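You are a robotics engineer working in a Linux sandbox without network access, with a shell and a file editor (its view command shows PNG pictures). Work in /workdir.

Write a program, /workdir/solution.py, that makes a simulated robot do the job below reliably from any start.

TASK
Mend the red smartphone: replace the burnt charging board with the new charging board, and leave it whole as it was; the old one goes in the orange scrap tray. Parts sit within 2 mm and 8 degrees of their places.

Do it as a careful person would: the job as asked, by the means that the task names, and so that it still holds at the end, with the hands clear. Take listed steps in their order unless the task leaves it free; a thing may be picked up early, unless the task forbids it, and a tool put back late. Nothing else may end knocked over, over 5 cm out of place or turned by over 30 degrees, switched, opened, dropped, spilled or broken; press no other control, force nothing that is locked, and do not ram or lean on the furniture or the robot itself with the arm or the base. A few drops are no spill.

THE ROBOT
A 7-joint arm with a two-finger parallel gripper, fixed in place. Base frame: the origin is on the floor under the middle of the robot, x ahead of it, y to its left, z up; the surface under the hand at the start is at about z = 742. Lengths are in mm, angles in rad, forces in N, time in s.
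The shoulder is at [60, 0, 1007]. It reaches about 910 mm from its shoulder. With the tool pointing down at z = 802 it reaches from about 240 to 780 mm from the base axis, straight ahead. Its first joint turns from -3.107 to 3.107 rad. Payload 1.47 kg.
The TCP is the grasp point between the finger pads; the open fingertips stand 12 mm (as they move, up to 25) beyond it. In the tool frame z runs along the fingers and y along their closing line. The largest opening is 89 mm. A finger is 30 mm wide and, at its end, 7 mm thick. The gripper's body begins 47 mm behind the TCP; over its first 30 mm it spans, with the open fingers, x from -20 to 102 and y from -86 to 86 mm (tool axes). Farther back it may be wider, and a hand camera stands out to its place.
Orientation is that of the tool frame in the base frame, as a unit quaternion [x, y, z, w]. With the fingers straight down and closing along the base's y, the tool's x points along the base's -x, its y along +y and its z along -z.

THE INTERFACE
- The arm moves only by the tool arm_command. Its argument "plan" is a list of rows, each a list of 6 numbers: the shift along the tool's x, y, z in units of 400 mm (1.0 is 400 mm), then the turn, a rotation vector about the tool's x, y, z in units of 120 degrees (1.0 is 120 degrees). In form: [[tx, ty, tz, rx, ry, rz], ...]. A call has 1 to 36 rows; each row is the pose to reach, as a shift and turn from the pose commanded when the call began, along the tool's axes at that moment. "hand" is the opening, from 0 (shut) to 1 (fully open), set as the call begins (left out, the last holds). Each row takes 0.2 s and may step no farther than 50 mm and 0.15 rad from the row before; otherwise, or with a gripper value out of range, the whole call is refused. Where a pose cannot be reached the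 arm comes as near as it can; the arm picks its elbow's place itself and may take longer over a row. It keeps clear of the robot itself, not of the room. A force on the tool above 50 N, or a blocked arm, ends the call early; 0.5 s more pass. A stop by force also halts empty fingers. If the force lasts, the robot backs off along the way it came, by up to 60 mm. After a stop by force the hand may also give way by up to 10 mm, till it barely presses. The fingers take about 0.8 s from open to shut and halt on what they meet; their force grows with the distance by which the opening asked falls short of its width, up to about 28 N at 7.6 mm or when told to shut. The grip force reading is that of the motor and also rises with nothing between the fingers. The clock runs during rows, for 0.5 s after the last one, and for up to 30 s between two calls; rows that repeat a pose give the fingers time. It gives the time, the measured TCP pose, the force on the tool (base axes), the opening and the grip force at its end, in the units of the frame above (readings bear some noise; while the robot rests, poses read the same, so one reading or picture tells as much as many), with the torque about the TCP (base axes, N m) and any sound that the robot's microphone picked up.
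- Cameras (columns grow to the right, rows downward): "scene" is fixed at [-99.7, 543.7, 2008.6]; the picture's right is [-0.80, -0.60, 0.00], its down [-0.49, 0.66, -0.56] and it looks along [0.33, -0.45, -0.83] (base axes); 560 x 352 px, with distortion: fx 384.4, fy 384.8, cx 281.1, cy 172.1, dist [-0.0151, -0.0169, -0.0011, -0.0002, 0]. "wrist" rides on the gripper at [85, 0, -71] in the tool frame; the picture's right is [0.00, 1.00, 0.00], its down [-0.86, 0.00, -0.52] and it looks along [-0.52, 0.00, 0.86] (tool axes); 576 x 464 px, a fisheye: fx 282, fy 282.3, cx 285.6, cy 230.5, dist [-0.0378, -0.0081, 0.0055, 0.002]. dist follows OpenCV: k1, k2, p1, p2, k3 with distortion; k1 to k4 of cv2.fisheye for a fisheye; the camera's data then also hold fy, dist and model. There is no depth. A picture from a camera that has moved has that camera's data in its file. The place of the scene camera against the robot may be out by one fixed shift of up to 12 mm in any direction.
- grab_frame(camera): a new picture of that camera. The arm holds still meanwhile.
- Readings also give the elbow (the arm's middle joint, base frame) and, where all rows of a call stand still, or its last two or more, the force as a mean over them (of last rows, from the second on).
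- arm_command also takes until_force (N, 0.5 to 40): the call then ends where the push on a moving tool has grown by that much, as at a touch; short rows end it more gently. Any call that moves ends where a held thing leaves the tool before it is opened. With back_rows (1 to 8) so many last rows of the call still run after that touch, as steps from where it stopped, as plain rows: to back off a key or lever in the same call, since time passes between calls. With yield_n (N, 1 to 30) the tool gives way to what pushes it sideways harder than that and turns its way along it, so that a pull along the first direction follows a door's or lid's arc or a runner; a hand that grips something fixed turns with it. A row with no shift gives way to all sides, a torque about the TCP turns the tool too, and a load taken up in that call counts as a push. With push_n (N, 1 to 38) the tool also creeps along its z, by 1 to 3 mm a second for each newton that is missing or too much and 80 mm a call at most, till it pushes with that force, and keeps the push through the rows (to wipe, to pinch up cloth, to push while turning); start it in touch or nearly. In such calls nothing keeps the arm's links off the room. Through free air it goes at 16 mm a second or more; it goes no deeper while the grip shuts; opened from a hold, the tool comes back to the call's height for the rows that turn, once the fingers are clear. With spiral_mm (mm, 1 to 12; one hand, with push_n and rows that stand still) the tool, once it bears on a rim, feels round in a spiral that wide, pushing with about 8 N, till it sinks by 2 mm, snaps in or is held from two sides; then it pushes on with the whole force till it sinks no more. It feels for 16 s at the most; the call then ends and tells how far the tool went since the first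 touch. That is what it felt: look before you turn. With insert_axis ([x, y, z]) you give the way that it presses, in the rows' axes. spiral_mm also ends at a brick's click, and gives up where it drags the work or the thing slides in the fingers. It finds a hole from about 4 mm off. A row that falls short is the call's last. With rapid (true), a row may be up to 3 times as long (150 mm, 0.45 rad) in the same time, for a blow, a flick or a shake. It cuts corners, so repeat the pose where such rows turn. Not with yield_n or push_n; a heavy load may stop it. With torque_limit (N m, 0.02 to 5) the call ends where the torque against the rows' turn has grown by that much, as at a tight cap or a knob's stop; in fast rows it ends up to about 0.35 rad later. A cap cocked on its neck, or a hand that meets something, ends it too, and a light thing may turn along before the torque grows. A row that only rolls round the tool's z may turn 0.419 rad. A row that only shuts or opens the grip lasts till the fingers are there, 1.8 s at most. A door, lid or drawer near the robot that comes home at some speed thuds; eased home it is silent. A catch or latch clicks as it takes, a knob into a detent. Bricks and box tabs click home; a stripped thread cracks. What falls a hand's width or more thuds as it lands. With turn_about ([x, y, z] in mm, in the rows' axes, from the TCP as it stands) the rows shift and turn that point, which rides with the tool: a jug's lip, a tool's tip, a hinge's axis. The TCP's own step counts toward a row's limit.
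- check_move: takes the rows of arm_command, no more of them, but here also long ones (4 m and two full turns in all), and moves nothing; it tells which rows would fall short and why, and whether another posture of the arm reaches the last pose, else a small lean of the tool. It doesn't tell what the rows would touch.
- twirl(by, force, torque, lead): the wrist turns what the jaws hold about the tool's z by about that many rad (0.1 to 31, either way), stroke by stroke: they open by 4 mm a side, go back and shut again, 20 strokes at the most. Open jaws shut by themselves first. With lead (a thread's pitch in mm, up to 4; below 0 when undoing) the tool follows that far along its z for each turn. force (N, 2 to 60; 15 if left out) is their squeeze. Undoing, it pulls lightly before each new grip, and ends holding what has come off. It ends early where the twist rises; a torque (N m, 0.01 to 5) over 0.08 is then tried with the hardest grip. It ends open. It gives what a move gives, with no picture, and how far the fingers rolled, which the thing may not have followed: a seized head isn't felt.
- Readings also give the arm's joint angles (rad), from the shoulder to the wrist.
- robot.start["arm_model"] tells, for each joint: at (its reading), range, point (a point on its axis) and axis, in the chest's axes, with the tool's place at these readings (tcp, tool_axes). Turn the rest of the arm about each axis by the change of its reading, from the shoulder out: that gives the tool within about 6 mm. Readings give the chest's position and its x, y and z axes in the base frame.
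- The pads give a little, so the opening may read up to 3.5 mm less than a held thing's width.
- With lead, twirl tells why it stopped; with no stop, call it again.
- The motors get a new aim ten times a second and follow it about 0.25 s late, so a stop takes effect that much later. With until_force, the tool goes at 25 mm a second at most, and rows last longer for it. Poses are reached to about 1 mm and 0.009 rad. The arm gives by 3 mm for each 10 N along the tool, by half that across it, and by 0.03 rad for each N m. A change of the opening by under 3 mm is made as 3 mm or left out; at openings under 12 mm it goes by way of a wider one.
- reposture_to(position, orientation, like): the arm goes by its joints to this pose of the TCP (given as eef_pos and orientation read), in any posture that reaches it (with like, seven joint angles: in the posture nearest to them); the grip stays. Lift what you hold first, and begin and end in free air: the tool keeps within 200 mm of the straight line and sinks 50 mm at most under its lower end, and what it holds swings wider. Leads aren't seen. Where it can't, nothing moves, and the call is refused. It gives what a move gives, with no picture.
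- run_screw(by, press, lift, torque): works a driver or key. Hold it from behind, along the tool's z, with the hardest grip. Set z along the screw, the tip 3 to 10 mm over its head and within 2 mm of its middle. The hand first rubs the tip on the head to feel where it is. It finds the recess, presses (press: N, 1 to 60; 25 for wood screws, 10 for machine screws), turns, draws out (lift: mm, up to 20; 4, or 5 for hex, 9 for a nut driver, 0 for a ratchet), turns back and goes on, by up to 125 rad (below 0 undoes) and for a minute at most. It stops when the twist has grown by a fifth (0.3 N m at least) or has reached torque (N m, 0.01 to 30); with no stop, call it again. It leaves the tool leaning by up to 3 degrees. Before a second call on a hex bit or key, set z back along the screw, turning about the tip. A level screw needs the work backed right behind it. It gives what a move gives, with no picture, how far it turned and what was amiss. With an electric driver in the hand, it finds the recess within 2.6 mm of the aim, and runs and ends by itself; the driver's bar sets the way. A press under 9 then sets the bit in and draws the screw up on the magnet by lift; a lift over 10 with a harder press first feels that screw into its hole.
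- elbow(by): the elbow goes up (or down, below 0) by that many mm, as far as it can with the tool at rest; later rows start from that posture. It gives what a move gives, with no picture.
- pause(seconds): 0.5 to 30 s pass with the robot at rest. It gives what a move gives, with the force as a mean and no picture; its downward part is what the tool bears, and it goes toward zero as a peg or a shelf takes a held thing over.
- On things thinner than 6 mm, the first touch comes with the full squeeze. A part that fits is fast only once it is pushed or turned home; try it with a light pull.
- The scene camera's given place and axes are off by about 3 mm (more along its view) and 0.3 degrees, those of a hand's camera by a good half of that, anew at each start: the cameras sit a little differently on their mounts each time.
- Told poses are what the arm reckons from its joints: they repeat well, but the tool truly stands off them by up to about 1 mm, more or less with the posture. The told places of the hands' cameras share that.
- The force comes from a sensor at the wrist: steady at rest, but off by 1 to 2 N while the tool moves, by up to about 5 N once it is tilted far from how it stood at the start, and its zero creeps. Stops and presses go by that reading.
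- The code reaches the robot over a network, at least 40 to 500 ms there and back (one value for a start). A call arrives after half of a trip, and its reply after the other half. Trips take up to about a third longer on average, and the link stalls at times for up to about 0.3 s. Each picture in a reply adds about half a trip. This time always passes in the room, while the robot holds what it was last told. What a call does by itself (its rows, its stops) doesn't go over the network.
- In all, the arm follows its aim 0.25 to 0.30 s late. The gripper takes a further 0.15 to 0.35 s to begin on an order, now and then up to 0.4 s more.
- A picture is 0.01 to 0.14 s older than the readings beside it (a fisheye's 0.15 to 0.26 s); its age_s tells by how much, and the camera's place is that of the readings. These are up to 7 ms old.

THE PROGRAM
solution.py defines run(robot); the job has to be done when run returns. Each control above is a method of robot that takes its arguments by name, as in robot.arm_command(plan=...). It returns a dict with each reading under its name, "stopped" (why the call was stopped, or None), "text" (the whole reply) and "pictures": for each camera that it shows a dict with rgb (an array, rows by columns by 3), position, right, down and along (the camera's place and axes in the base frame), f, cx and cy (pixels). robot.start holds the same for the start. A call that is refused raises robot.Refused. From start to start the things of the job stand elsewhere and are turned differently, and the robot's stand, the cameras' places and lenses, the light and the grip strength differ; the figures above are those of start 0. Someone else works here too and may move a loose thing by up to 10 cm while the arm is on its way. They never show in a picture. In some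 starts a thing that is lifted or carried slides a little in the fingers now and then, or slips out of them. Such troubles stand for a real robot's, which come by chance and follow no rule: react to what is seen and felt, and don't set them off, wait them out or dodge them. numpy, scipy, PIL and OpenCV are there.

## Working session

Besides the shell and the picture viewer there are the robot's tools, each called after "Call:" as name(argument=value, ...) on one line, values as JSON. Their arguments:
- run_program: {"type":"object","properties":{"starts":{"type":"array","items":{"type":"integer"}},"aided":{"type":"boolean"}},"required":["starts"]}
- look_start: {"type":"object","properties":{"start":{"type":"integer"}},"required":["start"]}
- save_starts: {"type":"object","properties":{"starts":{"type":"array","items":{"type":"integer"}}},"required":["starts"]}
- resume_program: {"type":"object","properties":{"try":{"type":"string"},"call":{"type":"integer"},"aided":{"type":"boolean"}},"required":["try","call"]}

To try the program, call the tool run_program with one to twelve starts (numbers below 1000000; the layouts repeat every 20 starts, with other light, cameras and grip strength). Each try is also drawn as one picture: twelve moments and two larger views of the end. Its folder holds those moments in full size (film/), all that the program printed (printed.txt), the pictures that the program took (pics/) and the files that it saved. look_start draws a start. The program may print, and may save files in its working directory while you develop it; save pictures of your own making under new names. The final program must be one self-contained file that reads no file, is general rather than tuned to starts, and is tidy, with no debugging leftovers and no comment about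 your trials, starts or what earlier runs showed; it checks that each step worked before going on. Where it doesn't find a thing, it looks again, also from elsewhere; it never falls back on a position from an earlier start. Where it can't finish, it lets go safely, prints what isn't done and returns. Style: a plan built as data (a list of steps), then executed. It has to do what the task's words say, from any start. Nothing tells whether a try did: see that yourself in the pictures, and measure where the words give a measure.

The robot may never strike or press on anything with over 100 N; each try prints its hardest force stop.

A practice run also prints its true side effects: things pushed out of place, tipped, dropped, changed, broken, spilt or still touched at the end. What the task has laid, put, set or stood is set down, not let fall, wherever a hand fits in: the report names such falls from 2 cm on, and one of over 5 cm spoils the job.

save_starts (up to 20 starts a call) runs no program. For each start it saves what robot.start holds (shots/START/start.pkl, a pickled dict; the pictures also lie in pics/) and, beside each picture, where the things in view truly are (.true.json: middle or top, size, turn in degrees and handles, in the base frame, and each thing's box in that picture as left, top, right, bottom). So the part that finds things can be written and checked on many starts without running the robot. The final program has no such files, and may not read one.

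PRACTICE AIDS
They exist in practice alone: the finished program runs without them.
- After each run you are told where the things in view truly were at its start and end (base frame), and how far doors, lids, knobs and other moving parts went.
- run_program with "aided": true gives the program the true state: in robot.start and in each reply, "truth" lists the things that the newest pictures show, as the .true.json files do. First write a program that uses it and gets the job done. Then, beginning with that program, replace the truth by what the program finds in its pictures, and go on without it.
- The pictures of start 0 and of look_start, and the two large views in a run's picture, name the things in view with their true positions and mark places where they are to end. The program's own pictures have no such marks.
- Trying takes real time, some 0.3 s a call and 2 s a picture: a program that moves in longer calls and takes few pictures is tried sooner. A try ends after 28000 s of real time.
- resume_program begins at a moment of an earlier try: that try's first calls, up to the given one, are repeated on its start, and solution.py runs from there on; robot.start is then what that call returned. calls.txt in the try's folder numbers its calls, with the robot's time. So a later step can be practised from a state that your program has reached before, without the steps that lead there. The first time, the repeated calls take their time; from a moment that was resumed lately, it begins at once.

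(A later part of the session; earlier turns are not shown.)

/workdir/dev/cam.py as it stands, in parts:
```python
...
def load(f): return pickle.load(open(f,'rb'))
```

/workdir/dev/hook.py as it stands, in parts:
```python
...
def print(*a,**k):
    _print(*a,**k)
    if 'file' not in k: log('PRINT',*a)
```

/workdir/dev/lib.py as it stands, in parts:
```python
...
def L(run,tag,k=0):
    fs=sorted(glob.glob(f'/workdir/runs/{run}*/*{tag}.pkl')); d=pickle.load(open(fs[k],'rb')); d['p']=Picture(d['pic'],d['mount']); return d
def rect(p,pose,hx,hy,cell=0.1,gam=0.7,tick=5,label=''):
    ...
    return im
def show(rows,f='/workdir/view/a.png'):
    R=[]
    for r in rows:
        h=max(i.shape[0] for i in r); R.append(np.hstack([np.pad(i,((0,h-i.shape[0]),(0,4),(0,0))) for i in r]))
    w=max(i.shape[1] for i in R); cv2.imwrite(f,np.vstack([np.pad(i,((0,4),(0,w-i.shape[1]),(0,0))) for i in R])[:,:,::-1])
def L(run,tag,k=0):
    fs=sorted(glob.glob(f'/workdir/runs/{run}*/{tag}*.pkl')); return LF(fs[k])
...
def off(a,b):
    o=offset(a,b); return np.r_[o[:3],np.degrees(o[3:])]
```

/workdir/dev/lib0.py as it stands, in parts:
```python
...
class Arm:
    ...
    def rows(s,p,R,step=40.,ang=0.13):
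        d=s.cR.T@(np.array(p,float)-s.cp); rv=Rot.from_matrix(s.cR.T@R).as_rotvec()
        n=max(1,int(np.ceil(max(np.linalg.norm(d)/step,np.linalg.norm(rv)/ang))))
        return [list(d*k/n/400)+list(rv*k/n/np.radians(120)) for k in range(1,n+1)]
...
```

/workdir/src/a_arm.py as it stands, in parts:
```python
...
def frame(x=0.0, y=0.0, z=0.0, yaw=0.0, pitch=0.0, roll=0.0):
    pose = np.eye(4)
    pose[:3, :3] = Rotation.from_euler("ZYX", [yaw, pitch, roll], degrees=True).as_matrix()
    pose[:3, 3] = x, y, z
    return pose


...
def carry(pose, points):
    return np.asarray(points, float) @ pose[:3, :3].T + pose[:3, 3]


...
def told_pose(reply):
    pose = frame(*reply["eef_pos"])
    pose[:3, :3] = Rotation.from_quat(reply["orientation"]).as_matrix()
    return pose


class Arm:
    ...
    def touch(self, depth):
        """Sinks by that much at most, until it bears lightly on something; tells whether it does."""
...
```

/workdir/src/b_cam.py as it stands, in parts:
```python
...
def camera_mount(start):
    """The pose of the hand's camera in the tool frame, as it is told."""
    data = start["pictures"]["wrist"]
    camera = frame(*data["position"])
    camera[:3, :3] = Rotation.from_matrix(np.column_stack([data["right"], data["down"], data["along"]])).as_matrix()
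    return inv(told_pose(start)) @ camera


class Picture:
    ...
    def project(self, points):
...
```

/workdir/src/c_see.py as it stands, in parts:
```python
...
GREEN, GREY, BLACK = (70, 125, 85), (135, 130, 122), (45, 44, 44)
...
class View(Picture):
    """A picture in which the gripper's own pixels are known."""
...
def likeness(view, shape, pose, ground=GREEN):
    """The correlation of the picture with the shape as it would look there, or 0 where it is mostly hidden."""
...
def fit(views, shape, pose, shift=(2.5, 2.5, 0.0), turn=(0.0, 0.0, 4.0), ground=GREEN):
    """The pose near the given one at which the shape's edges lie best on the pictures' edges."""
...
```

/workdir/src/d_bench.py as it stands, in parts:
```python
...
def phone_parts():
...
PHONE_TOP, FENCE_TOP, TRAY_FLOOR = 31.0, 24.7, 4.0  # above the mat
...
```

```bash
cd /workdir; for s in 1 16; do echo "#### $s"; grep -v '^      \[' runs/024_start$s/log.txt | cut -c1-210; done
```

```text
#### 1
jig [470.09 299.31 742.47] -0.12 mount [ 0.73 -0.85  0.28  0.09 -0.13  0.12]
== battery cover lay_aside call 23 t 36.0 pic 8
  shut True w 60.1 off [-0.11 -0.11 -0.05 -0.23  0.23  0.22] F [-0.1  -0.43  0.17] z 23.0
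    ! call 29 ['heard: pop'] None w 60.1 [-0.2, 0.0, -0.6]
  down True [-132.     94.      0.2     0.      0.17]
  confirm 10 [-132.18   94.8     0.     -0.11    0.  ] [-0.12  0.77 -0.11] truth [-132.   96.    4.] 0.0 0
== bottom cover lay_aside call 41 t 65.3 pic 10
  shut True w 54.7 off [-0.31  0.09 -0.04  0.23 -0.   -0.35] F [ 0.09 -0.21  0.16] z 25.0
    ! call 47 ['heard: pop'] None w 54.7 [0.0, 0.1, 0.0]
  down True [-120.      0.      0.11    0.      0.22]
  confirm 12 [-119.63    0.24    0.     -0.39    0.  ] [-0.02 -0.11 -0.05] truth [-120.    1.    2.] 0.0 0
== battery lay_aside call 59 t 92.9 pic 12
  shut False w 0.0 off [-1.11  0.88 -3.76 -0.11  0.   -0.12] F [-1.55 -0.69  7.24] z 23.3
  shut False w 6.5 off [  0.53  17.98 -11.96  -1.72  -0.57  -0.92] F [-0.58 15.64  7.62] z 23.3
  shut True w 50.0 off [ 0.29  0.08  0.24  0.    0.23 -0.12] F [-0.14 -0.05  0.06] z 23.3
  down True [ 76.   -96.     0.08   0.     0.13]
  confirm 14 [ 76.1  -95.05   0.    -0.27   0.  ] [ 0.29  0.76 -0.27] truth [ 76. -95.   2.] 0.0 0
== speaker lay_aside call 84 t 137.3 pic 14
  shut True w 14.8 off [ 0.04 -0.18  0.07 -0.17 -0.03  0.19] F [-0.15 -0.18  0.57] z 25.0
    ! call 95 ['heard: pop'] None w 14.8 [0.2, -0.6, -0.2]
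  down True [-156.    -70.      0.01    0.      0.07]
  confirm 16 [-155.05  -70.42    0.      0.44    0.  ] [ 0.37 -0.25  0.44] truth [-156.  -69.    2.] 0.0 0
== burnt board scrap call 107 t 172.9 pic 16
  shut True w 50.0 off [ 0.19  0.09 -0.26  0.11 -0.    0.11] F [-0.01 -0.7   0.6 ] z 23.3
  tray [ -71.07 -132.89    0.    -14.15    0.  ] {'name': 'orange scrap tray', 'top': [400.0, 168.0, 746.0], 'size': [100.0, 76.0], 'yaw': -14.0}
    ! call 125 [] stopped in row 1: the held thing left the tool; the commanded pose is now the measured one w 26.6 [0.1, 0.0, 0.3]
PRINT burnt board: the part slipped out of the fingers
  examine 20 [ -71.09 -132.13    0.   -104.15    0.  ] -> [ -74.46 -126.85    5.15 -102.9     2.76] truth [ -74. -126.    6.] -103.0 0
  shut True w 50.0 off [ 0.87 -1.06  3.52 -2.73 -0.88 -0.21] F [-0.61 -0.86  2.07] z 5.15
  tray [ -69.59 -132.48    0.    -14.12    0.  ] {'name': 'orange scrap tray', 'top': [401.0, 168.0, 746.0], 'size': [100.0, 76.0], 'yaw': -14.0}
  down True [ -69.59 -132.48    5.32 -104.31    2.88]
  confirm 22 [ -69.11 -132.2     5.32 -103.71    0.  ] [-0.47  0.21  0.49] truth [ -70. -132.    6.] -104.0 0
== new board refit call 156 t 258.4 pic 22
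  examine 25 [ -74.66   40.39   24.7  -165.      0.  ] -> None truth [  25. -177.    2.] -6.0 0
  examine 27 [  27.48   77.45   24.7  -140.      0.  ] -> None truth [  25. -177.    2.] -6.0 0
  examine 28 [ 24.72 -55.74  24.7   20.     0.  ] -> None truth [  25. -177.    2.] -6.0 0
  examine 30 [-54.83 -47.03  24.7  170.     0.  ] -> None truth [  25. -177.    2.] -6.0 0
  examine 32 [ -65.96   53.51   24.7  -145.      0.  ] -> None truth [  25. -177.    2.] -6.0 0
  examine 34 [ 74.29 -24.26  24.7  140.     0.  ] -> None truth [  25. -177.    2.] -6.0 0
  examine 37 [  23.98 -175.26    0.     -5.      0.  ] -> [  25.2  -177.94    0.     -6.18    0.  ] truth [  25. -177.    2.] -6.0 0
  shut True w 50.0 off [-9.4   0.42  1.25  0.11 -0.01 -0.12] F [-0.76 -0.51 -0.38] z -0.49
  down True [-120.      0.      0.04    0.      0.09]
  confirm 39 [-119.79    0.79    0.      0.35    0.  ] [0.86 1.39 0.12] truth [-120.    2.    2.] 0.0 0
PRINT new board: the new board has to be taken anew
  confirm 40 [-119.89    0.77    0.      0.33    0.  ] [-0.1  -0.02 -0.03] truth [-120.    2.    2.] 0.0 0
  shut True w 50.0 off [ 0.4  -0.13 -0.28  0.23 -0.23  0.09] F [-0.62 -0.37 -0.35] z -0.52
  hold 41 [-0.55  0.52  0.  ] truth [-120.    2.   22.] 0.0 0 [-120.09    0.87   19.28    0.44    0.  ]
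  hold 42 [0.29 0.64 0.  ] truth [-50.   1.  34.] 0.0 0 [-49.39   0.28  31.28  -0.11   0.26]
  sunk True
  confirm 43 [-48.49   0.36  23.3    0.67   0.  ] [0.51 0.36 0.67] truth [-49.   1.  26.] 0.0 0
== speaker refit call 260 t 449.0 pic 43
  confirm 44 [-155.2   -70.37    0.      0.17    0.  ] [-0.15  0.05 -0.27] truth [-156.  -69.    2.] 0.0 0
  shut True w 14.8 off [ 0.27  0.66  0.11 -0.01  0.13  0.05] F [-0.98 -0.69  0.21] z -0.19
  hold 45 [-0.44  1.14 -0.05] truth [-155.  -69.   22.] 0.0 0 [-155.6   -70.77   19.61    0.17    0.  ]
  hold 46 [0.   0.53 0.  ] truth [-50.  -5.  35.] 0.0 0 [-49.67  -6.78  32.71   0.2    0.14]
  sunk False
    ! call 282 ['heard: snap'] None w 14.8 [-5.0, -3.6, 14.5]
  -> True
  confirm 47 [-49.52  -6.96  25.     0.64   0.  ] [0.48 0.04 0.64] truth [-50.  -5.  27.] 0.0 0
== battery refit call 288 t 493.7 pic 47
  confirm 48 [ 76.59 -95.27   0.    -0.09   0.  ] [ 0.49 -0.22  0.19] truth [ 76. -95.   2.] 0.0 0
  shut True w 50.0 off [ 0.37  0.14 -0.12  0.11 -0.   -0.09] F [-0.31 -0.88 -0.11] z -0.56
  hold 49 None truth [ 76. -94.  22.] 0.0 0 [ 76.89 -94.47  19.24  -0.09   0.  ]
  down True [-54.   196.     0.03   0.     0.06]
  confirm 51 [-54.14 196.62   0.    -0.59   0.  ] [-0.75  0.16 -0.51] truth [-54. 197.   2.] 0.0 0
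PRINT battery: the battery has to be taken anew
  confirm 52 [-53.96 196.59   0.    -0.61   0.  ] [ 0.18 -0.02 -0.02] truth [-54. 197.   2.] 0.0 0
  shut True w 50.0 off [ 0.15 -0.36  0.05 -0.35 -0.34  0.41] F [-0.42 -0.79 -0.41] z -0.59
  hold 53 [-0.59  0.6   0.01] truth [-54. 198.  22.] -1.0 0 [-53.96 196.79  19.21  -0.61   0.  ]
  hold 54 [-0.08  1.06 -0.  ] truth [-13.   1.  34.] 0.0 1 [-12.15   0.12  31.26   0.01   0.58]
  sunk True
  confirm 55 None None truth [-13.   1.  26.] 0.0 0
PRINT not confirmed battery
== bottom cover refit call 342 t 570.1 pic 55
  confirm 56 None None truth [-168.   19.    2.] -2.0 0
  examine 57 [-119.63    0.24    0.     -0.39    0.  ] -> None truth [-168.   19.    2.] -2.0 0
  examine 60 [-167.75   18.33    0.      0.      0.  ] -> [-167.75   17.42    0.     -2.12    0.  ] truth [-168.   19.    2.] -2.0 0
  shut True w 54.7 off [-0.23 -0.28 -0.37 -0.12 -0.23  0.05] F [-0.53 -1.06 -0.04] z -0.63
  hold 61 [-0.79  0.01  0.  ] truth [-168.   18.   22.] -2.0 0 [-168.25   17.22   18.67   -2.12    0.  ]
  hold 62 [0.44 0.23 0.  ] truth [-47.   1.  36.] 0.0 0 [-46.32  -0.06  33.17   0.01   0.11]
  sunk True
    ! call 380 ['heard: snap'] None w 54.7 [-4.0, -6.4, 17.1]
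  -> True
  confirm 63 [-46.5    0.22  25.     0.25   0.  ] [0.1  0.22 0.25] truth [-46.   1.  27.] 0.0 0
== battery cover refit call 386 t 642.4 pic 63
  confirm 64 [-131.68   94.57    0.     -0.19    0.  ] [ 0.5  -0.22 -0.08] truth [-132.   96.    4.] 0.0 0
  shut True w 60.1 off [-0.09  0.04 -0.21 -0.12 -0.23  0.14] F [-0.48 -0.83 -0.34] z -0.36
  hold 65 [-0.53  0.44  0.  ] truth [-132.   96.   24.] 0.0 0 [-131.58   94.77   19.34   -0.19    0.  ]
  hold 66 [0.08 0.3  0.  ] truth [-1.  1. 35.] 0.0 0 [-0.04 -0.31 30.94  0.12  0.  ]
  sunk False
    ! call 419 ['heard: snap'] None w 60.1 [-4.4, -5.6, 22.6]
  -> True
  confirm 67 [ 0.57  0.29 23.    0.02  0.  ] [0.57 0.29 0.02] truth [ 0.  1. 27.] 0.0 0
end calls 427 t 703.9 cpu 72
#### 16
jig [570.21 399.53 742.68] -0.4 mount [ 1.01 -0.62 -2.13  0.16  0.05  0.33]
== battery cover lay_aside call 23 t 42.9 pic 8
  shut True w 59.9 off [ 0.32  0.27 -0.24 -0.11  0.   -0.05] F [0.11 0.15 0.12] z 23.0
    ! call 32 ['heard: pop'] None w 59.9 [0.4, 0.0, -0.3]
  down True [-136.    -90.      0.12    0.      0.11]
  confirm 10 [-135.93  -88.75    0.     -0.15    0.  ] [ 0.06  0.59 -0.15] truth [-137.  -88.    3.] 0.0 0
== bottom cover lay_aside call 44 t 80.4 pic 10
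  shut True w 54.7 off [ 0.32  0.05 -0.23  0.    0.23 -0.05] F [ 0.34 -0.03  0.15] z 25.0
    ! call 54 ['heard: pop'] None w 54.7 [0.2, 0.1, -0.1]
  down True [  64.   -104.      0.03    0.      0.08]
  confirm 12 [  63.94 -103.3     0.      0.26    0.  ] [-0.52  0.14  0.26] truth [  63. -104.    1.] 0.0 0
== battery lay_aside call 66 t 118.1 pic 12
  shut True w 50.0 off [-0.38  0.22 -0.35  0.    0.23  0.06] F [0.31 0.03 0.16] z 23.3
  down True [-118.    158.      0.07    0.      0.11]
  confirm 14 [-117.62  158.23    0.     -0.8     0.  ] [-0.57  0.25 -0.8 ] truth [-117.  158.    1.] 0.0 0
== speaker lay_aside call 84 t 150.9 pic 14
  shut True w 15.1 off [-0.44 -0.08  0.13  0.18 -0.03  0.1 ] F [-0.77 -0.12  0.35] z 25.0
    ! call 90 ['heard: pop'] None w 15.1 [0.0, 0.0, -0.1]
  down True [-22.   -76.     0.03   0.     0.18]
  confirm 16 [-21.23 -76.51   0.    -0.1    0.  ] [-0.18 -0.4  -0.09] truth [-22. -76.   1.] 0.0 0
== burnt board scrap call 102 t 185.1 pic 16
  shut True w 50.0 off [ 0.22  0.13 -0.35  0.11 -0.11  0.06] F [ 0.27 -0.16  2.05] z 23.3
  tray [-137.47   34.46    0.     87.05    0.  ] {'name': 'orange scrap tray', 'top': [434.0, 433.0, 746.0], 'size': [100.0, 76.0], 'yaw': 87.0}
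    ! call 122 [] stopped in row 1: the held thing left the tool; the commanded pose is now the measured one w 0.0 [0.4, 0.0, 0.5]
PRINT burnt board: the part slipped out of the fingers
  examine 20 [-136.94   34.33    0.     -2.98    0.  ] -> [-137.6    30.26    4.34   -2.92    0.75] truth [-137.   31.    5.] -3.0 0
  shut True w 50.0 off [-0.63  0.58  2.6   0.84  0.18  0.01] F [ 0.34 -0.15  2.23] z 4.34
  tray [-136.93   33.29    0.     87.04    0.  ] {'name': 'orange scrap tray', 'top': [434.0, 432.0, 746.0], 'size': [100.0, 76.0], 'yaw': 87.0}
  down True [-136.93   33.29    4.38   -2.95    0.84]
  confirm 22 [-136.62   33.72    4.38   -2.73    0.  ] [0.35 0.88 0.42] truth [-136.   34.    5.] -3.0 0
== new board refit call 153 t 277.9 pic 22
  examine 25 [ -51.59 -129.72    0.     35.      0.  ] -> [ -50.96 -129.76    0.     35.36    0.  ] truth [ -52. -129.    1.] 35.0 0
  shut True w 16.4 off [-0.17  0.34 -1.52  0.17  0.32 90.15] F [ 0.14 -0.08  0.06] z -0.27
    ! call 193 [] stopped in row 7: the held thing left the tool; the commanded pose is now the measured one w 0.0 [0.3, -0.5, 0.3]
PRINT new board: the part slipped out of the fingers
  examine 26 [-25.88  85.54   0.    -0.11   0.  ] -> None truth [ 9. 78.  1.] 40.0 180
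  examine 28 [ 33.16 -55.34  24.7   25.     0.  ] -> None truth [ 9. 78.  1.] 40.0 180
  examine 30 [-64.1  -47.93  24.7  -55.     0.  ] -> None truth [ 9. 78.  1.] 40.0 180
  examine 32 [-72.92 -44.41   0.   -20.     0.  ] -> None truth [ 9. 78.  1.] 40.0 180
  examine 34 [ 34.75 -43.79  24.7  155.     0.  ] -> None truth [ 9. 78.  1.] 40.0 180
  examine 36 [-59.17 -59.17  24.7  -90.     0.  ] -> None truth [ 9. 78.  1.] 40.0 180
  examine 38 [ -53.67  -41.77   24.7  -125.      0.  ] -> None truth [ 9. 78.  1.] 40.0 180
  examine 41 [ -22.5  -60.     0.  -180.     0. ] -> None truth [ 9. 78.  1.] 40.0 180
  examine 43 [-47.83 -65.25  24.7   95.     0.  ] -> None truth [ 9. 78.  1.] 40.0 180
  examine 45 [-76.5  133.37   0.    70.     0.  ] -> None truth [ 9. 78.  1.] 40.0 180
end calls 259 t 513.4 cpu 70
```

```bash
cd /workdir && for s in 7 14 19; do echo "#### $s"; grep -v '^      \[' runs/024_start$s/log.txt | grep -v 'down True\|pop'| cut -c1-170 | awk 'NR>12' | head -44; done
```

```text
#### 7
== speaker lay_aside call 235 t 320.7 pic 14
  shut True w 15.3 off [ 0.18  0.13  0.34 -0.09 -0.11  0.24] F [0.13 0.7  0.11] z 25.0
  confirm 16 [ 69.53 -85.75   0.    -0.3    0.  ] [ 0.51 -0.18 -0.3 ] truth [ 69. -85.   2.] 0.0 0
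== burnt board scrap call 254 t 352.2 pic 16
  shut True w 50.0 off [-0.22 -0.23  0.28 -0.   -0.11 -0.16] F [-0.39  0.25  0.3 ] z 23.3
  tray [ -66.27 -129.      0.     80.89    0.  ] {'name': 'orange scrap tray', 'top': [554.0, 269.0, 746.0], 'size': [100.0, 76.0], 'yaw': -99.0}
  confirm 19 [ -66.39 -129.8     4.04   -8.91    0.  ] [-0.37 -0.5   0.16] truth [ -67. -129.    6.] -9.0 0
== new board refit call 283 t 395.4 pic 19
  examine 21 [  30.26   75.43   24.7  -140.      0.  ] -> None truth [  43. -153.    2.] -15.0 0
  examine 23 [ -74.66   40.39   24.7  -165.      0.  ] -> None truth [  43. -153.    2.] -15.0 0
  examine 24 [-36.95 -57.39  24.7  -15.     0.  ] -> None truth [  43. -153.    2.] -15.0 0
PRINT new board: a pose is out of reach
  examine 27 [ -75.25   39.36   24.7  -165.      0.  ] -> None truth [  43. -153.    2.] -15.0 0
  examine 29 [  25.34   71.3    24.7  -135.      0.  ] -> None truth [  43. -153.    2.] -15.0 0
  examine 30 [-35.34 -57.82  24.7  -15.     0.  ] -> None truth [  43. -153.    2.] -15.0 0
PRINT new board: a pose is out of reach
  examine 33 [ -75.25   39.36   24.7  -165.      0.  ] -> None truth [  43. -153.    2.] -15.0 0
  examine 34 [-34.53 -58.04  24.7  -15.     0.  ] -> None truth [  43. -153.    2.] -15.0 0
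  examine 35 [  28.28   71.89   24.7  -135.      0.  ] -> None truth [  43. -153.    2.] -15.0 0
PRINT new board: a pose is out of reach
  examine 38 [ -75.25   39.36   24.7  -165.      0.  ] -> None truth [  43. -153.    2.] -15.0 0
  examine 40 [  27.38   72.58   24.7  -150.      0.  ] -> None truth [  43. -153.    2.] -15.0 0
  examine 41 [-35.34 -57.82  24.7  -15.     0.  ] -> None truth [  43. -153.    2.] -15.0 0
PRINT new board: a pose is out of reach
  examine 44 [ -75.25   39.36   24.7  -165.      0.  ] -> None truth [  43. -153.    2.] -15.0 0
  examine 45 [  29.52   73.72   24.7  -140.      0.  ] -> None truth [  43. -153.    2.] -15.0 0
  examine 46 [-36.14 -57.61  24.7  -15.     0.  ] -> None truth [  43. -153.    2.] -15.0 0
PRINT new board: a pose is out of reach
  examine 49 [ -75.25   39.36   24.7  -165.      0.  ] -> None truth [  43. -153.    2.] -15.0 0
  examine 51 [  27.7   71.3   24.7 -135.     0. ] -> None truth [  43. -153.    2.] -15.0 0
  examine 52 [-35.62 -58.03  24.7  -10.     0.  ] -> None truth [  43. -153.    2.] -15.0 0
PRINT new board: a pose is out of reach
  examine 55 [ -75.25   39.36   24.7  -165.      0.  ] -> None truth [  43. -153.    2.] -15.0 0
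  examine 56 [  28.88   73.19   24.7  -140.      0.  ] -> None truth [  43. -153.    2.] -15.0 0
  examine 57 [-35.62 -58.03  24.7  -10.     0.  ] -> None truth [  43. -153.    2.] -15.0 0
PRINT new board: a pose is out of reach
end calls 425 t 678.0 cpu 111
#### 14
  confirm 16 [-161.94    1.77    0.      0.52    0.  ] [ 0.52 -0.19  0.52] truth [-162.    3.    2.] 0.0 0
== burnt board scrap call 97 t 148.8 pic 16
  shut True w 50.0 off [-0.02  0.11 -0.13  0.11 -0.11 -0.2 ] F [ 0.28 -0.16  0.15] z 23.3
  tray [-110.1   -97.62    0.    -19.18    0.  ] {'name': 'orange scrap tray', 'top': [461.0, 203.0, 746.0], 'size': [100.0, 76.0], 'yaw': 161.0}
  confirm 19 [-110.33  -97.14    4.08 -109.13    0.  ] [-0.09 -0.14  0.37] truth [-111.  -96.    6.] -109.0 0
== new board refit call 123 t 190.2 pic 19
  examine 22 [-72.5  -43.33  24.7    0.     0.  ] -> None truth [  -2. -161.    2.] -6.0 0
  examine 24 [ -75.25   39.36   24.7  -165.      0.  ] -> None truth [  -2. -161.    2.] -6.0 0
  examine 26 [ -57.99   47.57   24.7  -130.      0.  ] -> None truth [  -2. -161.    2.] -6.0 0
  examine 29 [ -65.48   52.83   24.7  -145.      0.  ] -> None truth [  -2. -161.    2.] -6.0 0
  examine 31 [ -58.57   57.29   24.7  -125.      0.  ] -> None truth [  -2. -161.    2.] -6.0 0
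  examine 32 [ 70.87 -25.66  24.7  125.     0.  ] -> None truth [  -2. -161.    2.] -6.0 0
  examine 35 [  -3.23 -161.17    0.     -5.      0.  ] -> [  -1.8  -162.34    0.     -6.22    0.  ] truth [  -2. -161.    2.] -6.0 0
  shut True w 50.0 off [ 8.89  0.04  1.67  0.11 -0.12  0.11] F [ 0.67 -0.35 -0.51] z -0.3
  confirm 37 [  62.61 -104.27    0.     -0.16    0.  ] [ 0.88  0.29 -0.24] truth [  62. -103.    2.] 0.0 0
PRINT new board: the new board has to be taken anew
  confirm 38 [  62.66 -104.25    0.     -0.33    0.  ] [ 0.05  0.02 -0.17] truth [  62. -103.    2.] 0.0 0
  shut True w 50.0 off [-0.52 -0.16 -0.23 -0.34  0.23  0.27] F [ 0.66 -0.5  -0.79] z -0.6
  hold 39 [-1.27  0.13 -0.  ] truth [  62. -104.   22.] 0.0 0 [  62.16 -104.25   19.4    -0.33    0.  ]
  hold 40 [1.49 0.15 0.  ] truth [-51.   1.  34.] 1.0 0 [-48.94   0.06  31.1    0.2    0.41]
  sunk True
  confirm 41 [-48.61  -0.07  23.3    1.73   0.  ] [ 0.39 -0.07  1.73] truth [-50.   1.  26.] 0.0 0
== speaker refit call 237 t 388.1 pic 41
  confirm 42 [-162.04    2.1     0.     -0.02    0.  ] [-0.1   0.33 -0.54] truth [-162.    3.    2.] 0.0 0
  shut True w 14.8 off [ 0.5   0.14 -0.06 -0.4  -0.11  0.03] F [-0.16 -0.46  1.87] z -0.32
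  hold 43 [-0.32  0.54 -0.03] truth [-162.    3.   21.] 0.0 0 [-162.54    1.3    18.98   -0.02    0.  ]
  hold 44 [0.   0.17 0.  ] truth [-50.  -5.  35.] 0.0 0 [-49.82  -6.66  33.27   0.01   0.1 ]
  sunk True
PRINT speaker: a pose is out of reach
  hold 45 None truth [-50.  -5.  27.] 0.0 0 [-49.51  -7.    24.48  -0.     0.16]
PRINT speaker: a pose is out of reach
  hold 46 [-0.58  0.23 -0.07] truth [-51.  -6.  28.] 0.0 0 [-50.54  -7.55  25.56  -0.09   0.43]
  hold 47 [0.58 0.23 0.07] truth [-51.  -5.  35.] 0.0 0 [-50.25  -7.17  32.41  -0.08   0.44]
  sunk True
PRINT speaker: a pose is out of reach
  hold 48 [-1.85  0.21 -0.23] truth [-50.  -5.  27.] 0.0 0 [-49.26  -7.48  24.38   0.48   0.19]
PRINT speaker: a pose is out of reach
  hold 49 None truth [-53.  -7.  27.] 0.0 1 [-53.44 -11.42  24.47   0.43   0.23]
  confirm 51 [-28.63  78.79   0.     0.59   0.  ] [1.03 3.47 0.57] truth [-29.  80.   2.] 0.0 0
PRINT speaker: the speaker has to be taken anew
  confirm 52 [-28.58  78.69   0.    -0.91   0.  ] [ 0.05 -0.11 -1.49] truth [-29.  80.   2.] 0.0 0
  shut True w 14.8 off [ 0.42 -0.09 -0.08 -0.12 -0.19  0.21] F [-0.2  -0.37  1.46] z -0.43
  hold 53 [0.25 0.13 0.03] truth [-29.  80.  20.] -1.0 0 [-28.57  77.79  17.87  -0.83   0.01]
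  hold 54 [0.   0.18 0.  ] truth [-50.  -5.  35.] 0.0 0 [-50.1   -7.08  33.06   0.18   0.09]
#### 19
    ! call 78 [] stopped in row 1: the force on the tool passed its limit at 50 N (the readings are from after the stop); the commanded pose is now the measured one w 0.0
  shut False w 0.0 off [ 0.33  4.59 -3.92 -0.46 -0.34  0.09] F [1.79 7.54 2.89] z 23.3
PRINT battery: a pose is out of reach
  shut True w 49.9 off [-0.37  0.19 -0.42 -0.23  0.11  0.09] F [-0.06 -0.26  1.92] z 23.3
PRINT battery: a pose is out of reach
PRINT battery: a pose is out of reach
  confirm 15 [-115.38  175.85    0.     -0.7     0.  ] [ 0.9   0.99 -0.47] truth [-116.  176.    1.] 0.0 0
== speaker lay_aside call 105 t 172.4 pic 15
  shut True w 14.8 off [ 0.27  0.17 -0.36 -0.01 -0.03  0.13] F [ 0.31 -0.49  0.97] z 25.0
  confirm 18 [-31.16  75.84   0.     0.77   0.  ] [-0.01 -0.67  0.62] truth [-31.  77.   1.] 0.0 0
== burnt board scrap call 127 t 208.4 pic 18
  shut False w 0.0 off [ 0.13  1.87 -2.72 -0.23 -0.23 -0.26] F [-0.5   0.16  4.31] z 23.3
  shut False w 0.0 off [ 0.13  2.47 -2.62 -0.34 -0.23  0.09] F [0.03 1.33 4.06] z 23.3
  shut True w 49.9 off [ 0.23 -0.23  0.48  0.    0.11  0.2 ] F [ 0.24 -0.06  0.38] z 23.3
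  tray [-131.43   50.41    0.     63.85    0.  ] {'name': 'orange scrap tray', 'top': [440.0, 401.0, 746.0], 'size': [100.0, 76.0], 'yaw': 64.0}
  confirm 21 [-132.37   50.64    4.03  -25.87    0.  ] [-0.47 -0.14 -0.08] truth [-133.   51.    5.] -26.0 0
== new board refit call 161 t 267.8 pic 21
  examine 24 [-32.71 -57.67  24.7  -15.     0.  ] -> None truth [  16. -148.    7.] -32.0 13
  examine 26 [ 63.61 -47.39  24.7   -5.     0.  ] -> None truth [  16. -148.    7.] -32.0 13
  examine 27 [-58.33 -56.67  24.7    0.     0.  ] -> None truth [  16. -148.    7.] -32.0 13
  examine 29 [-50.21 -42.92  24.7  160.     0.  ] -> None truth [  16. -148.    7.] -32.0 13
  examine 30 [ -49.01  -42.47   24.7  -165.      0.  ] -> None truth [  16. -148.    7.] -32.0 13
  examine 32 [ 71.35 -22.8   24.7  130.     0.  ] -> None truth [  16. -148.    7.] -32.0 13
  examine 35 [  15.7  -152.42    0.    -40.      0.  ] -> [  15.92 -148.31    6.29  -32.12   13.  ] truth [  16. -148.    7.] -32.0 13
  shut True w 49.7 off [-7.66  3.6   8.3  12.13 -4.68  0.51] F [0.13 0.38 1.99] z 6.29
  confirm 38 [-175.24  -58.92    0.     -1.24    0.  ] [ 0.94  1.13 -1.28] truth [-175.  -58.    1.] -1.0 0
PRINT new board: the new board has to be taken anew
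  confirm 39 [-175.27  -58.85    0.     -1.34    0.  ] [-0.03  0.06 -0.1 ] truth [-175.  -58.    1.] -1.0 0
  shut True w 49.9 off [-0.07 -0.13  0.06  0.    0.    0.  ] F [ 0.27 -0.16  0.28] z -0.53
  hold 40 [-0.59  0.31  0.  ] truth [-176.  -58.   21.] -1.0 0 [-175.57  -59.15   19.07   -1.34    0.  ]
  hold 41 [0.04 0.51 0.  ] truth [-49.   1.  34.] 0.0 0 [-48.46   0.12  31.58  -0.09   0.36]
  sunk True
  confirm 42 [-48.71   0.4   23.3    0.84   0.  ] [0.29 0.4  0.84] truth [-49.   1.  25.] 0.0 0
== speaker refit call 260 t 444.8 pic 42
  confirm 43 [-30.98  75.56   0.     0.55   0.  ] [ 0.18 -0.28 -0.22] truth [-31.  77.   1.] 0.0 0
  shut True w 14.8 off [-0.09 -0.27 -0.27 -0.03 -0.19 -0.05] F [ 0.97 -0.67  0.71] z -0.57
  hold 44 [-0.88  0.13 -0.11] truth [-31.  77.  21.] 1.0 0 [-30.98  75.56  18.93   0.55   0.  ]
  hold 45 [0.39 0.35 0.05] truth [-50.  -5.  34.] 0.0 0 [-50.43  -7.25  32.71   0.12   0.32]
  sunk True
PRINT speaker: a pose is out of reach
  hold 46 [-2.1   0.6  -0.26] truth [-50.  -5.  26.] 0.0 0 [-49.36  -7.44  24.33   0.17   0.38]
PRINT speaker: a pose is out of reach
  hold 47 None truth [-51.  -6.  28.] 0.0 0 [-50.92 -10.34  26.02   0.16   0.42]
  confirm 49 [-33.    80.29   0.     0.41   0.  ] [0.42 2.56 0.41] truth [-34.  82.   1.] 0.0 0
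```

```bash
cd /workdir && ls runs/024_start1 | grep -v pkl; sed -n '60,70p;118,130p' runs/024_start1/calls.txt | cut -c1-260; echo; sed -n '118,124p;190,195p' runs/024_start16/calls.txt | cut -c1-260
```

```text
calls.txt
film
film.png
log.txt
pics
printed.txt
solution.py
60 94.5 s arm_command
61 96.0 s arm_command
62 97.0 s arm_command
63 98.2 s arm_command
64 101.6 s arm_command
65 105.7 s arm_command
66 106.7 s arm_command
67 110.3 s arm_command
68 114.0 s arm_command
69 115.2 s arm_command
70 116.3 s arm_command
118 191.9 s arm_command
119 192.2 s grab_frame
120 194.7 s arm_command
121 196.8 s arm_command
122 197.0 s grab_frame
123 198.7 s arm_command
124 202.4 s arm_command
125 203.3 s arm_command
126 206.1 s arm_command
127 207.1 s arm_command
128 209.3 s arm_command
129 210.5 s arm_command
130 214.3 s arm_command

118 215.3 s arm_command
119 216.9 s arm_command
120 218.1 s arm_command
121 221.3 s arm_command
122 222.1 s arm_command
123 224.9 s arm_command
124 226.4 s arm_command
190 352.5 s arm_command
191 354.5 s arm_command
192 355.7 s arm_command
193 358.3 s arm_command
194 361.0 s arm_command
195 362.3 s arm_command
```

```bash
cd /workdir && cat > dev/full.py <<'E'
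import sys,glob,pickle,cv2,numpy as np
# usage: full.py run pattern... ; whole pictures
r=sys.argv[1]; fs=[]
for p in sys.argv[2:]: fs+=sorted(glob.glob(f'runs/{r}*/{p}*.pkl'))
ims=[]
for f in fs:
    d=pickle.load(open(f,'rb')); im=d['pic']['rgb'][:400,20:556]; im=np.ascontiguousarray((255*(im/255.)**0.8).astype(np.uint8))
    cv2.putText(im,f.split('/')[-1][:-4],(4,390),0,.55,(255,255,0),1); ims.append(im)
while len(ims)%3: ims.append(ims[0]*0)
cv2.imwrite('view/a.png',np.vstack([np.hstack(ims[i:i+3]) for i in range(0,len(ims),3)])[:,:,::-1])
E
python3 dev/full.py 024_start16 017 018 019 023 025 027
```

```text
(no output)
```

View /workdir/view/a.png

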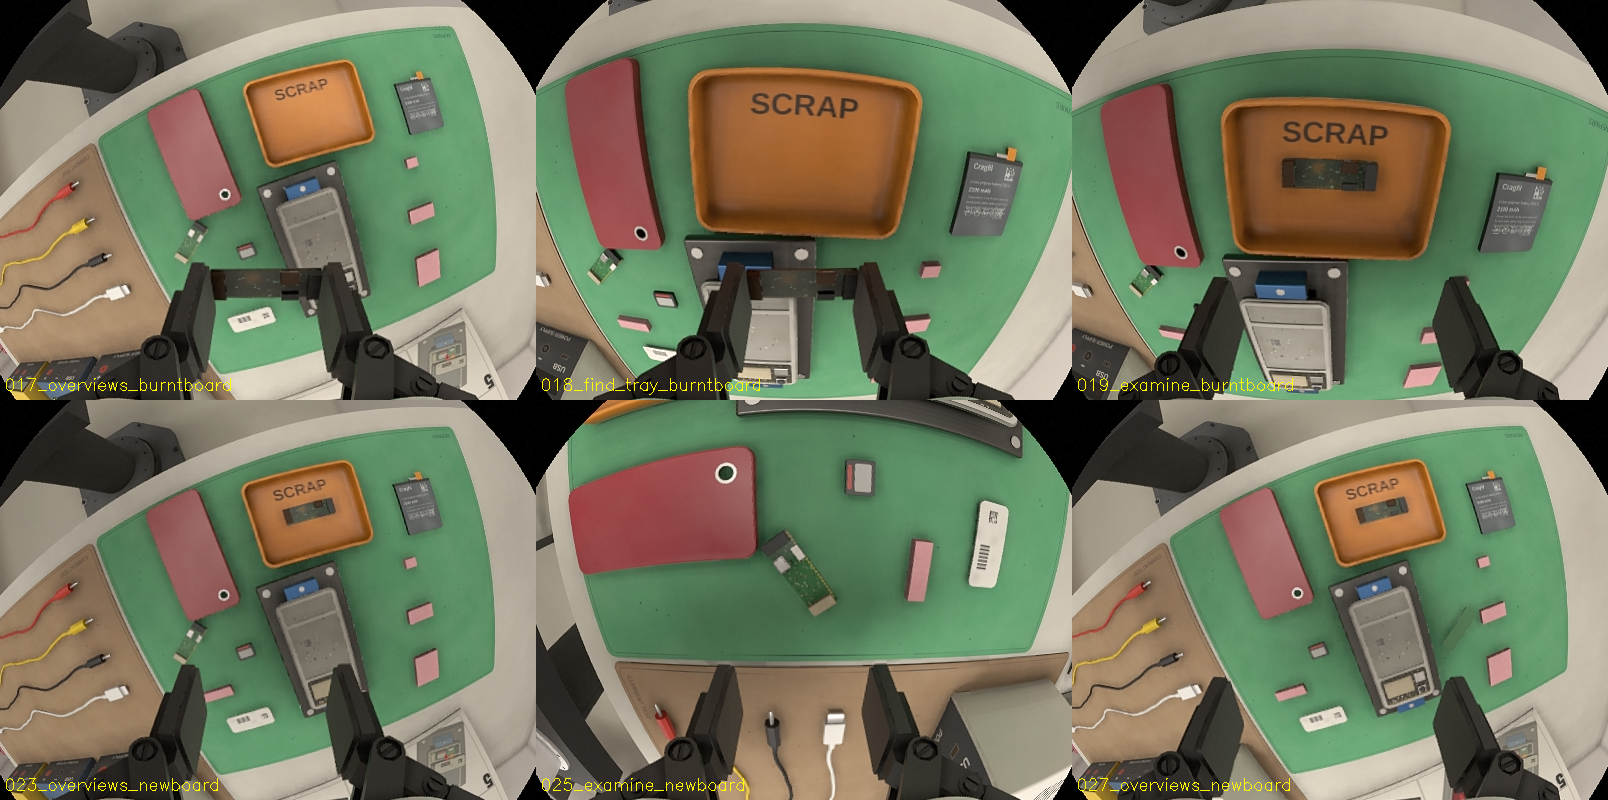

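```bash
cd /workdir
ls runs/024_start1/*overviews* runs/024_start7/02*overv* runs/024_start19/*overviews* | xargs -n1 basename | tr '\n' ' '; python3 - <<'E'
import glob,pickle,cv2,numpy as np
fs=sorted(glob.glob('/workdir/runs/024_start1/*overviews_new*'))+sorted(glob.glob('/workdir/runs/024_start7/*overviews_new*'))[:1]+sorted(glob.glob('/workdir/runs/024_start19/*overviews_new*'))[:2]
ims=[]
for f in fs:
    d=pickle.load(open(f,'rb')); im=d['pic']['rgb'][:400,20:556]; im=np.ascontiguousarray((255*(im/255.)**0.8).astype(np.uint8))
    cv2.putText(im,f[18:-4],(4,390),0,.55,(255,255,0),1); ims.append(im)
cv2.imwrite('view/a.png',np.vstack([np.hstack(ims[i:i+3]) for i in range(0,6,3)])[:,:,::-1])
E
```

```text
017_overviews_burntboard.pkl 023_overviews_newboard.pkl 029_overviews_newboard.pkl 035_overviews_newboard.pkl 058_overviews_bottomcover.pkl 019_overviews_burntboard.pkl 022_overviews_newboard.pkl 028_overviews_newboard.pkl 033_overviews_newboard.pkl 020_overviews_newboard.pkl 025_overviews_newboard.pkl 
```

View /workdir/view/a.png

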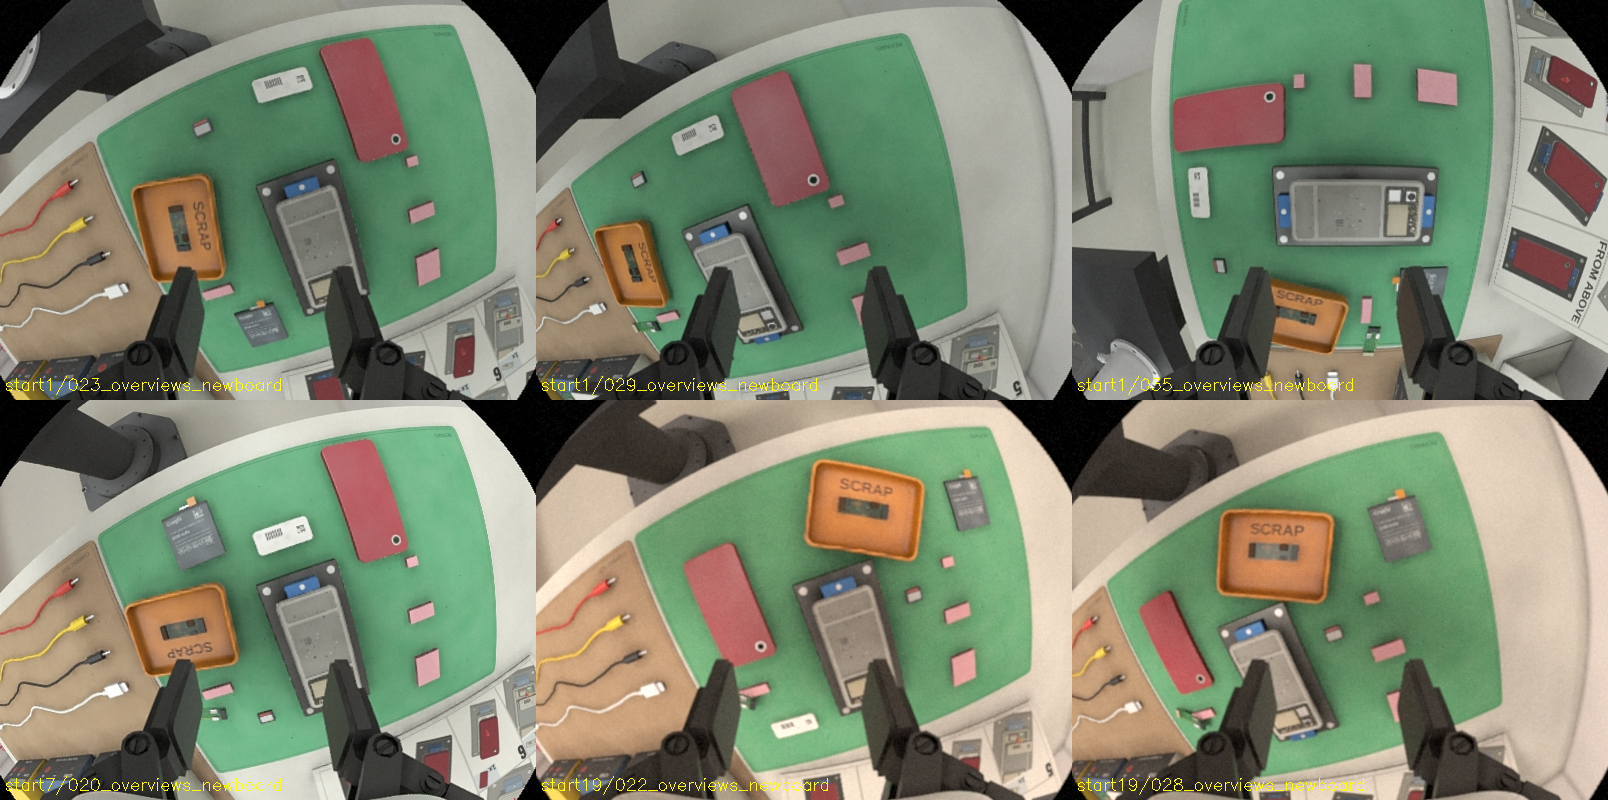

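```bash
cd /workdir/dev && cat > h1.py <<'E'
from lib import *
P=phone_parts(); rows=[]
for run,tags in (('023_start3',('025','029','033','037')),('024_start1',('043','047','055','063'))):
    r=[]
    for t,n in zip(tags,('new board','speaker','battery','bottom cover')):
        d=L(run,t); p=P[n]; seat=d['jig']@p.seat; v=d['p']
        f=fit([v],p.shape,seat,ground=GREY)
        print(run,n,off(seat,f)[[0,1,5]],round(likeness(v,p.shape,f,GREY),2),round(likeness(v,p.shape,seat,GREY),2))
        r.append(rect(v,seat@frame(z=p.shape.height),38,36,0.2,tick=10,label=n))
    rows.append(r)
show(rows)
E
python3 h1.py
```

```text
023_start3 new board [ 0.24 -0.05  0.62] 0.86 0.85
023_start3 speaker [ 0.06  0.56 -1.38] 0.81 0.8
023_start3 battery [ 0.31  0.2  -0.24] 0.59 0.57
023_start3 bottom cover [ 0.28  0.18 -1.18] 0.87 0.85
024_start1 new board [0.52 0.37 0.72] 0.87 0.85
024_start1 speaker [0.48 0.02 0.64] 0.81 0.75
024_start1 battery [ 0.01  0.02 -0.36] 0.53 0.53
024_start1 bottom cover [0.1  0.22 0.25] 0.88 0.88
```

View /workdir/view/a.png

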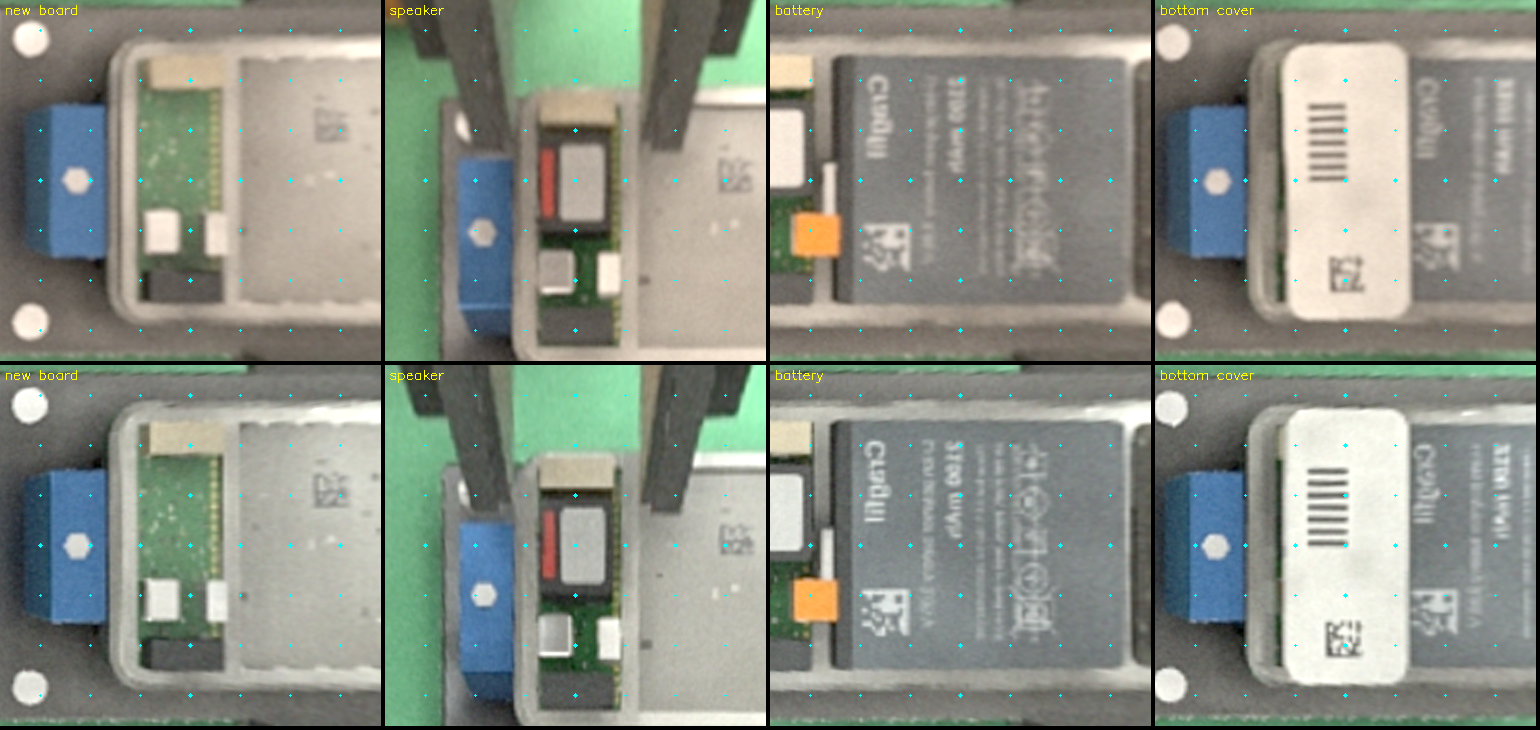

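```bash
cd /workdir && grep -A9 'hold 44' runs/024_start14/log.txt | cut -c1-120; head -1 runs/024_start{7,14,19}/log.txt | grep jig; sed -n 8,16p runs/024_start19/log.txt | cut -c1-150; sed -n 2,12p runs/024_start7/log.txt | cut -c1-130; grep -rh "stopped" runs/01[0-7]*/printed.txt | cut -c1-220 | sed 's/[0-9.]\+/N/g' | sort | uniq -c | sort -rn | head -5
```

```text
  hold 44 [0.   0.17 0.  ] truth [-50.  -5.  35.] 0.0 0 [-49.82  -6.66  33.27   0.01   0.1 ]
      [0.82 0.11 0.47] [-1.28 -0.56  3.73]
  sunk True
      [0.92 0.01 0.37] [-1.57 -0.57  6.36]
      [0.92 0.21 0.27] [-2.65 -2.18  9.98]
      [0.92 0.11 0.27] [-2.52 -1.13 11.13]
      [ 0.52  0.01 -0.53] [-3.15 -2.52 14.53]
      [ 0.52  0.01 -0.63] [-5.62 -2.59 18.47]
      [ 0.42  0.01 -0.63] [-4.83 -3.3  21.12]
PRINT speaker: a pose is out of reach
jig [620.09 399.2  741.71] -0.16 mount [ 3.    1.29 -1.06  0.01 -0.23 -0.01]
jig [569.78 299.21 742.3 ] -0.09 mount [ 2.35  0.41 -3.22 -0.08 -0.05 -0.04]
jig [570.43 349.31 742.71] -0.03 mount [ 0.51  2.32 -0.85  0.23  0.    0.04]
  shut True w 54.9 off [-0.47 -0.13  0.   -0.11  0.11 -0.37] F [-0.03 -0.26  0.07] z 25.0
    ! call 48 ['heard: pop'] None w 54.9 [0.2, -0.1, 0.3]
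  down True [  78.   -100.      0.06    0.      0.11]
  confirm 12 [ 78.5  -99.23   0.     0.13   0.  ] [-0.13  0.5   0.13] truth [ 78. -98.   1.] 0.0 0
== battery lay_aside call 60 t 101.5 pic 12
    ! call 67 [] stopped in row 2: the held thing left the tool; the commanded pose is now the measured one w 0.0 [-0.2, -0.3, 1.6]
  shut False w 0.0 off [-0.07  1.89 -3.82 -0.11  0.11 -0.14] F [0.01 0.38 1.48] z 23.3
PRINT battery: a pose is out of reach
  shut False w 3.6 off [  0.64  19.09 -13.42  -2.29  -0.92  -0.03] F [ 2.77 15.68  6.85] z 23.3
== battery cover lay_aside call 23 t 36.5 pic 8
  shut True w 60.1 off [-0.01  0.4  -0.61  0.    0.    0.07] F [-0.08  0.01  0.23] z 23.0
    ! call 30 ['heard: pop'] None w 60.1 [0.0, 0.2, 0.0]
  down True [-132.     94.      0.01    0.      0.02]
  confirm 10 [-131.38   94.83    0.     -0.4     0.  ] [ 0.59  0.4  -0.4 ] truth [-132.   96.    4.] 0.0 0
== bottom cover lay_aside call 186 t 247.0 pic 10
  shut True w 54.7 off [ 0.29  0.07  0.4  -0.11  0.11 -0.05] F [-0.28  0.23  0.47] z 25.0
    ! call 192 ['heard: pop'] None w 54.7 [-0.4, 0.2, 0.1]
  down True [-120.      0.      0.04    0.      0.09]
  confirm 12 [-119.46   -0.16    0.      0.16    0.  ] [0.34 0.04 0.16] truth [-120.    1.    2.] 0.0 0
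== battery lay_aside call 204 t 273.8 pic 12
      3 move [N  N N ] {'until_force': N} t N [N, N, N] F [-N, -N, N] w N g N stopped in row N: the force on the tool changed by as much as was aske 
      3 move [N  N  N] {'until_force': N} t N [N, N, N] F [-N, -N, N] w N g N stopped in row N: the force on the tool changed by as much as was aske 
      2 move [N N  N ] {'until_force': N} t N [N, N, N] F [-N, -N, N] w N g N stopped in row N: the force on the tool changed by as much as was aske 
      2 move [N  N N] {'until_force': N} t N [N, N, N] F [-N, -N, N] w N g N stopped in row N: the force on the tool changed by as much as was aske 
      1 move [N N N] {'until_force': N} t N [N, N, N] F [N, -N, N] w N g N stopped in row N: the force on the tool changed by as much as was aske 
```

```bash
cd /workdir/dev
cat > h2.py <<'E'
from lib import *
ims=[]
for run,t in (('024_start1','002'),('024_start1','035'),('024_start1','036')):
    d=L(run,t); v=d['p']; J=L(run,'035')['jig']; im=(255*(v.rgb/255)**.8).astype(np.uint8).copy()
    for z,c in ((0,(255,0,0)),(60,(255,255,0)),(120,(0,255,255))):
        pts=carry(J,[(x,-228,z) for x in np.linspace(200,72,20)]+[(72,y,z) for y in np.linspace(-228,-400,20)])
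        cv2.polylines(im,[np.int32(v.project(pts))],False,c,1)
    ims.append(im)
d=pickle.load(open('../shots/0/start.pkl','rb')); m=camera_mount(d); v=View(d['pictures']['wrist'],told_pose(d),m,88); J=frame(470,400,742)
im=v.rgb.astype(np.uint8).copy()
for z,c in ((0,(255,0,0)),(60,(255,255,0)),(120,(0,255,255))):
    pts=carry(J,[(x,-228,z) for x in np.linspace(200,72,20)]+[(72,y,z) for y in np.linspace(-228,-400,20)])
    cv2.polylines(im,[np.int32(v.project(pts))],False,c,1)
show([[cv2.resize(im[180:464,0:400],None,fx=2,fy=2),cv2.resize(ims[2][180:464,0:400],None,fx=2,fy=2)],[cv2.resize(ims[0][180:464,0:400],None,fx=2,fy=2),cv2.resize(ims[1][180:464,176:576],None,fx=2,fy=2)]])
E
python3 h2.py
```

```text
(no output)
```

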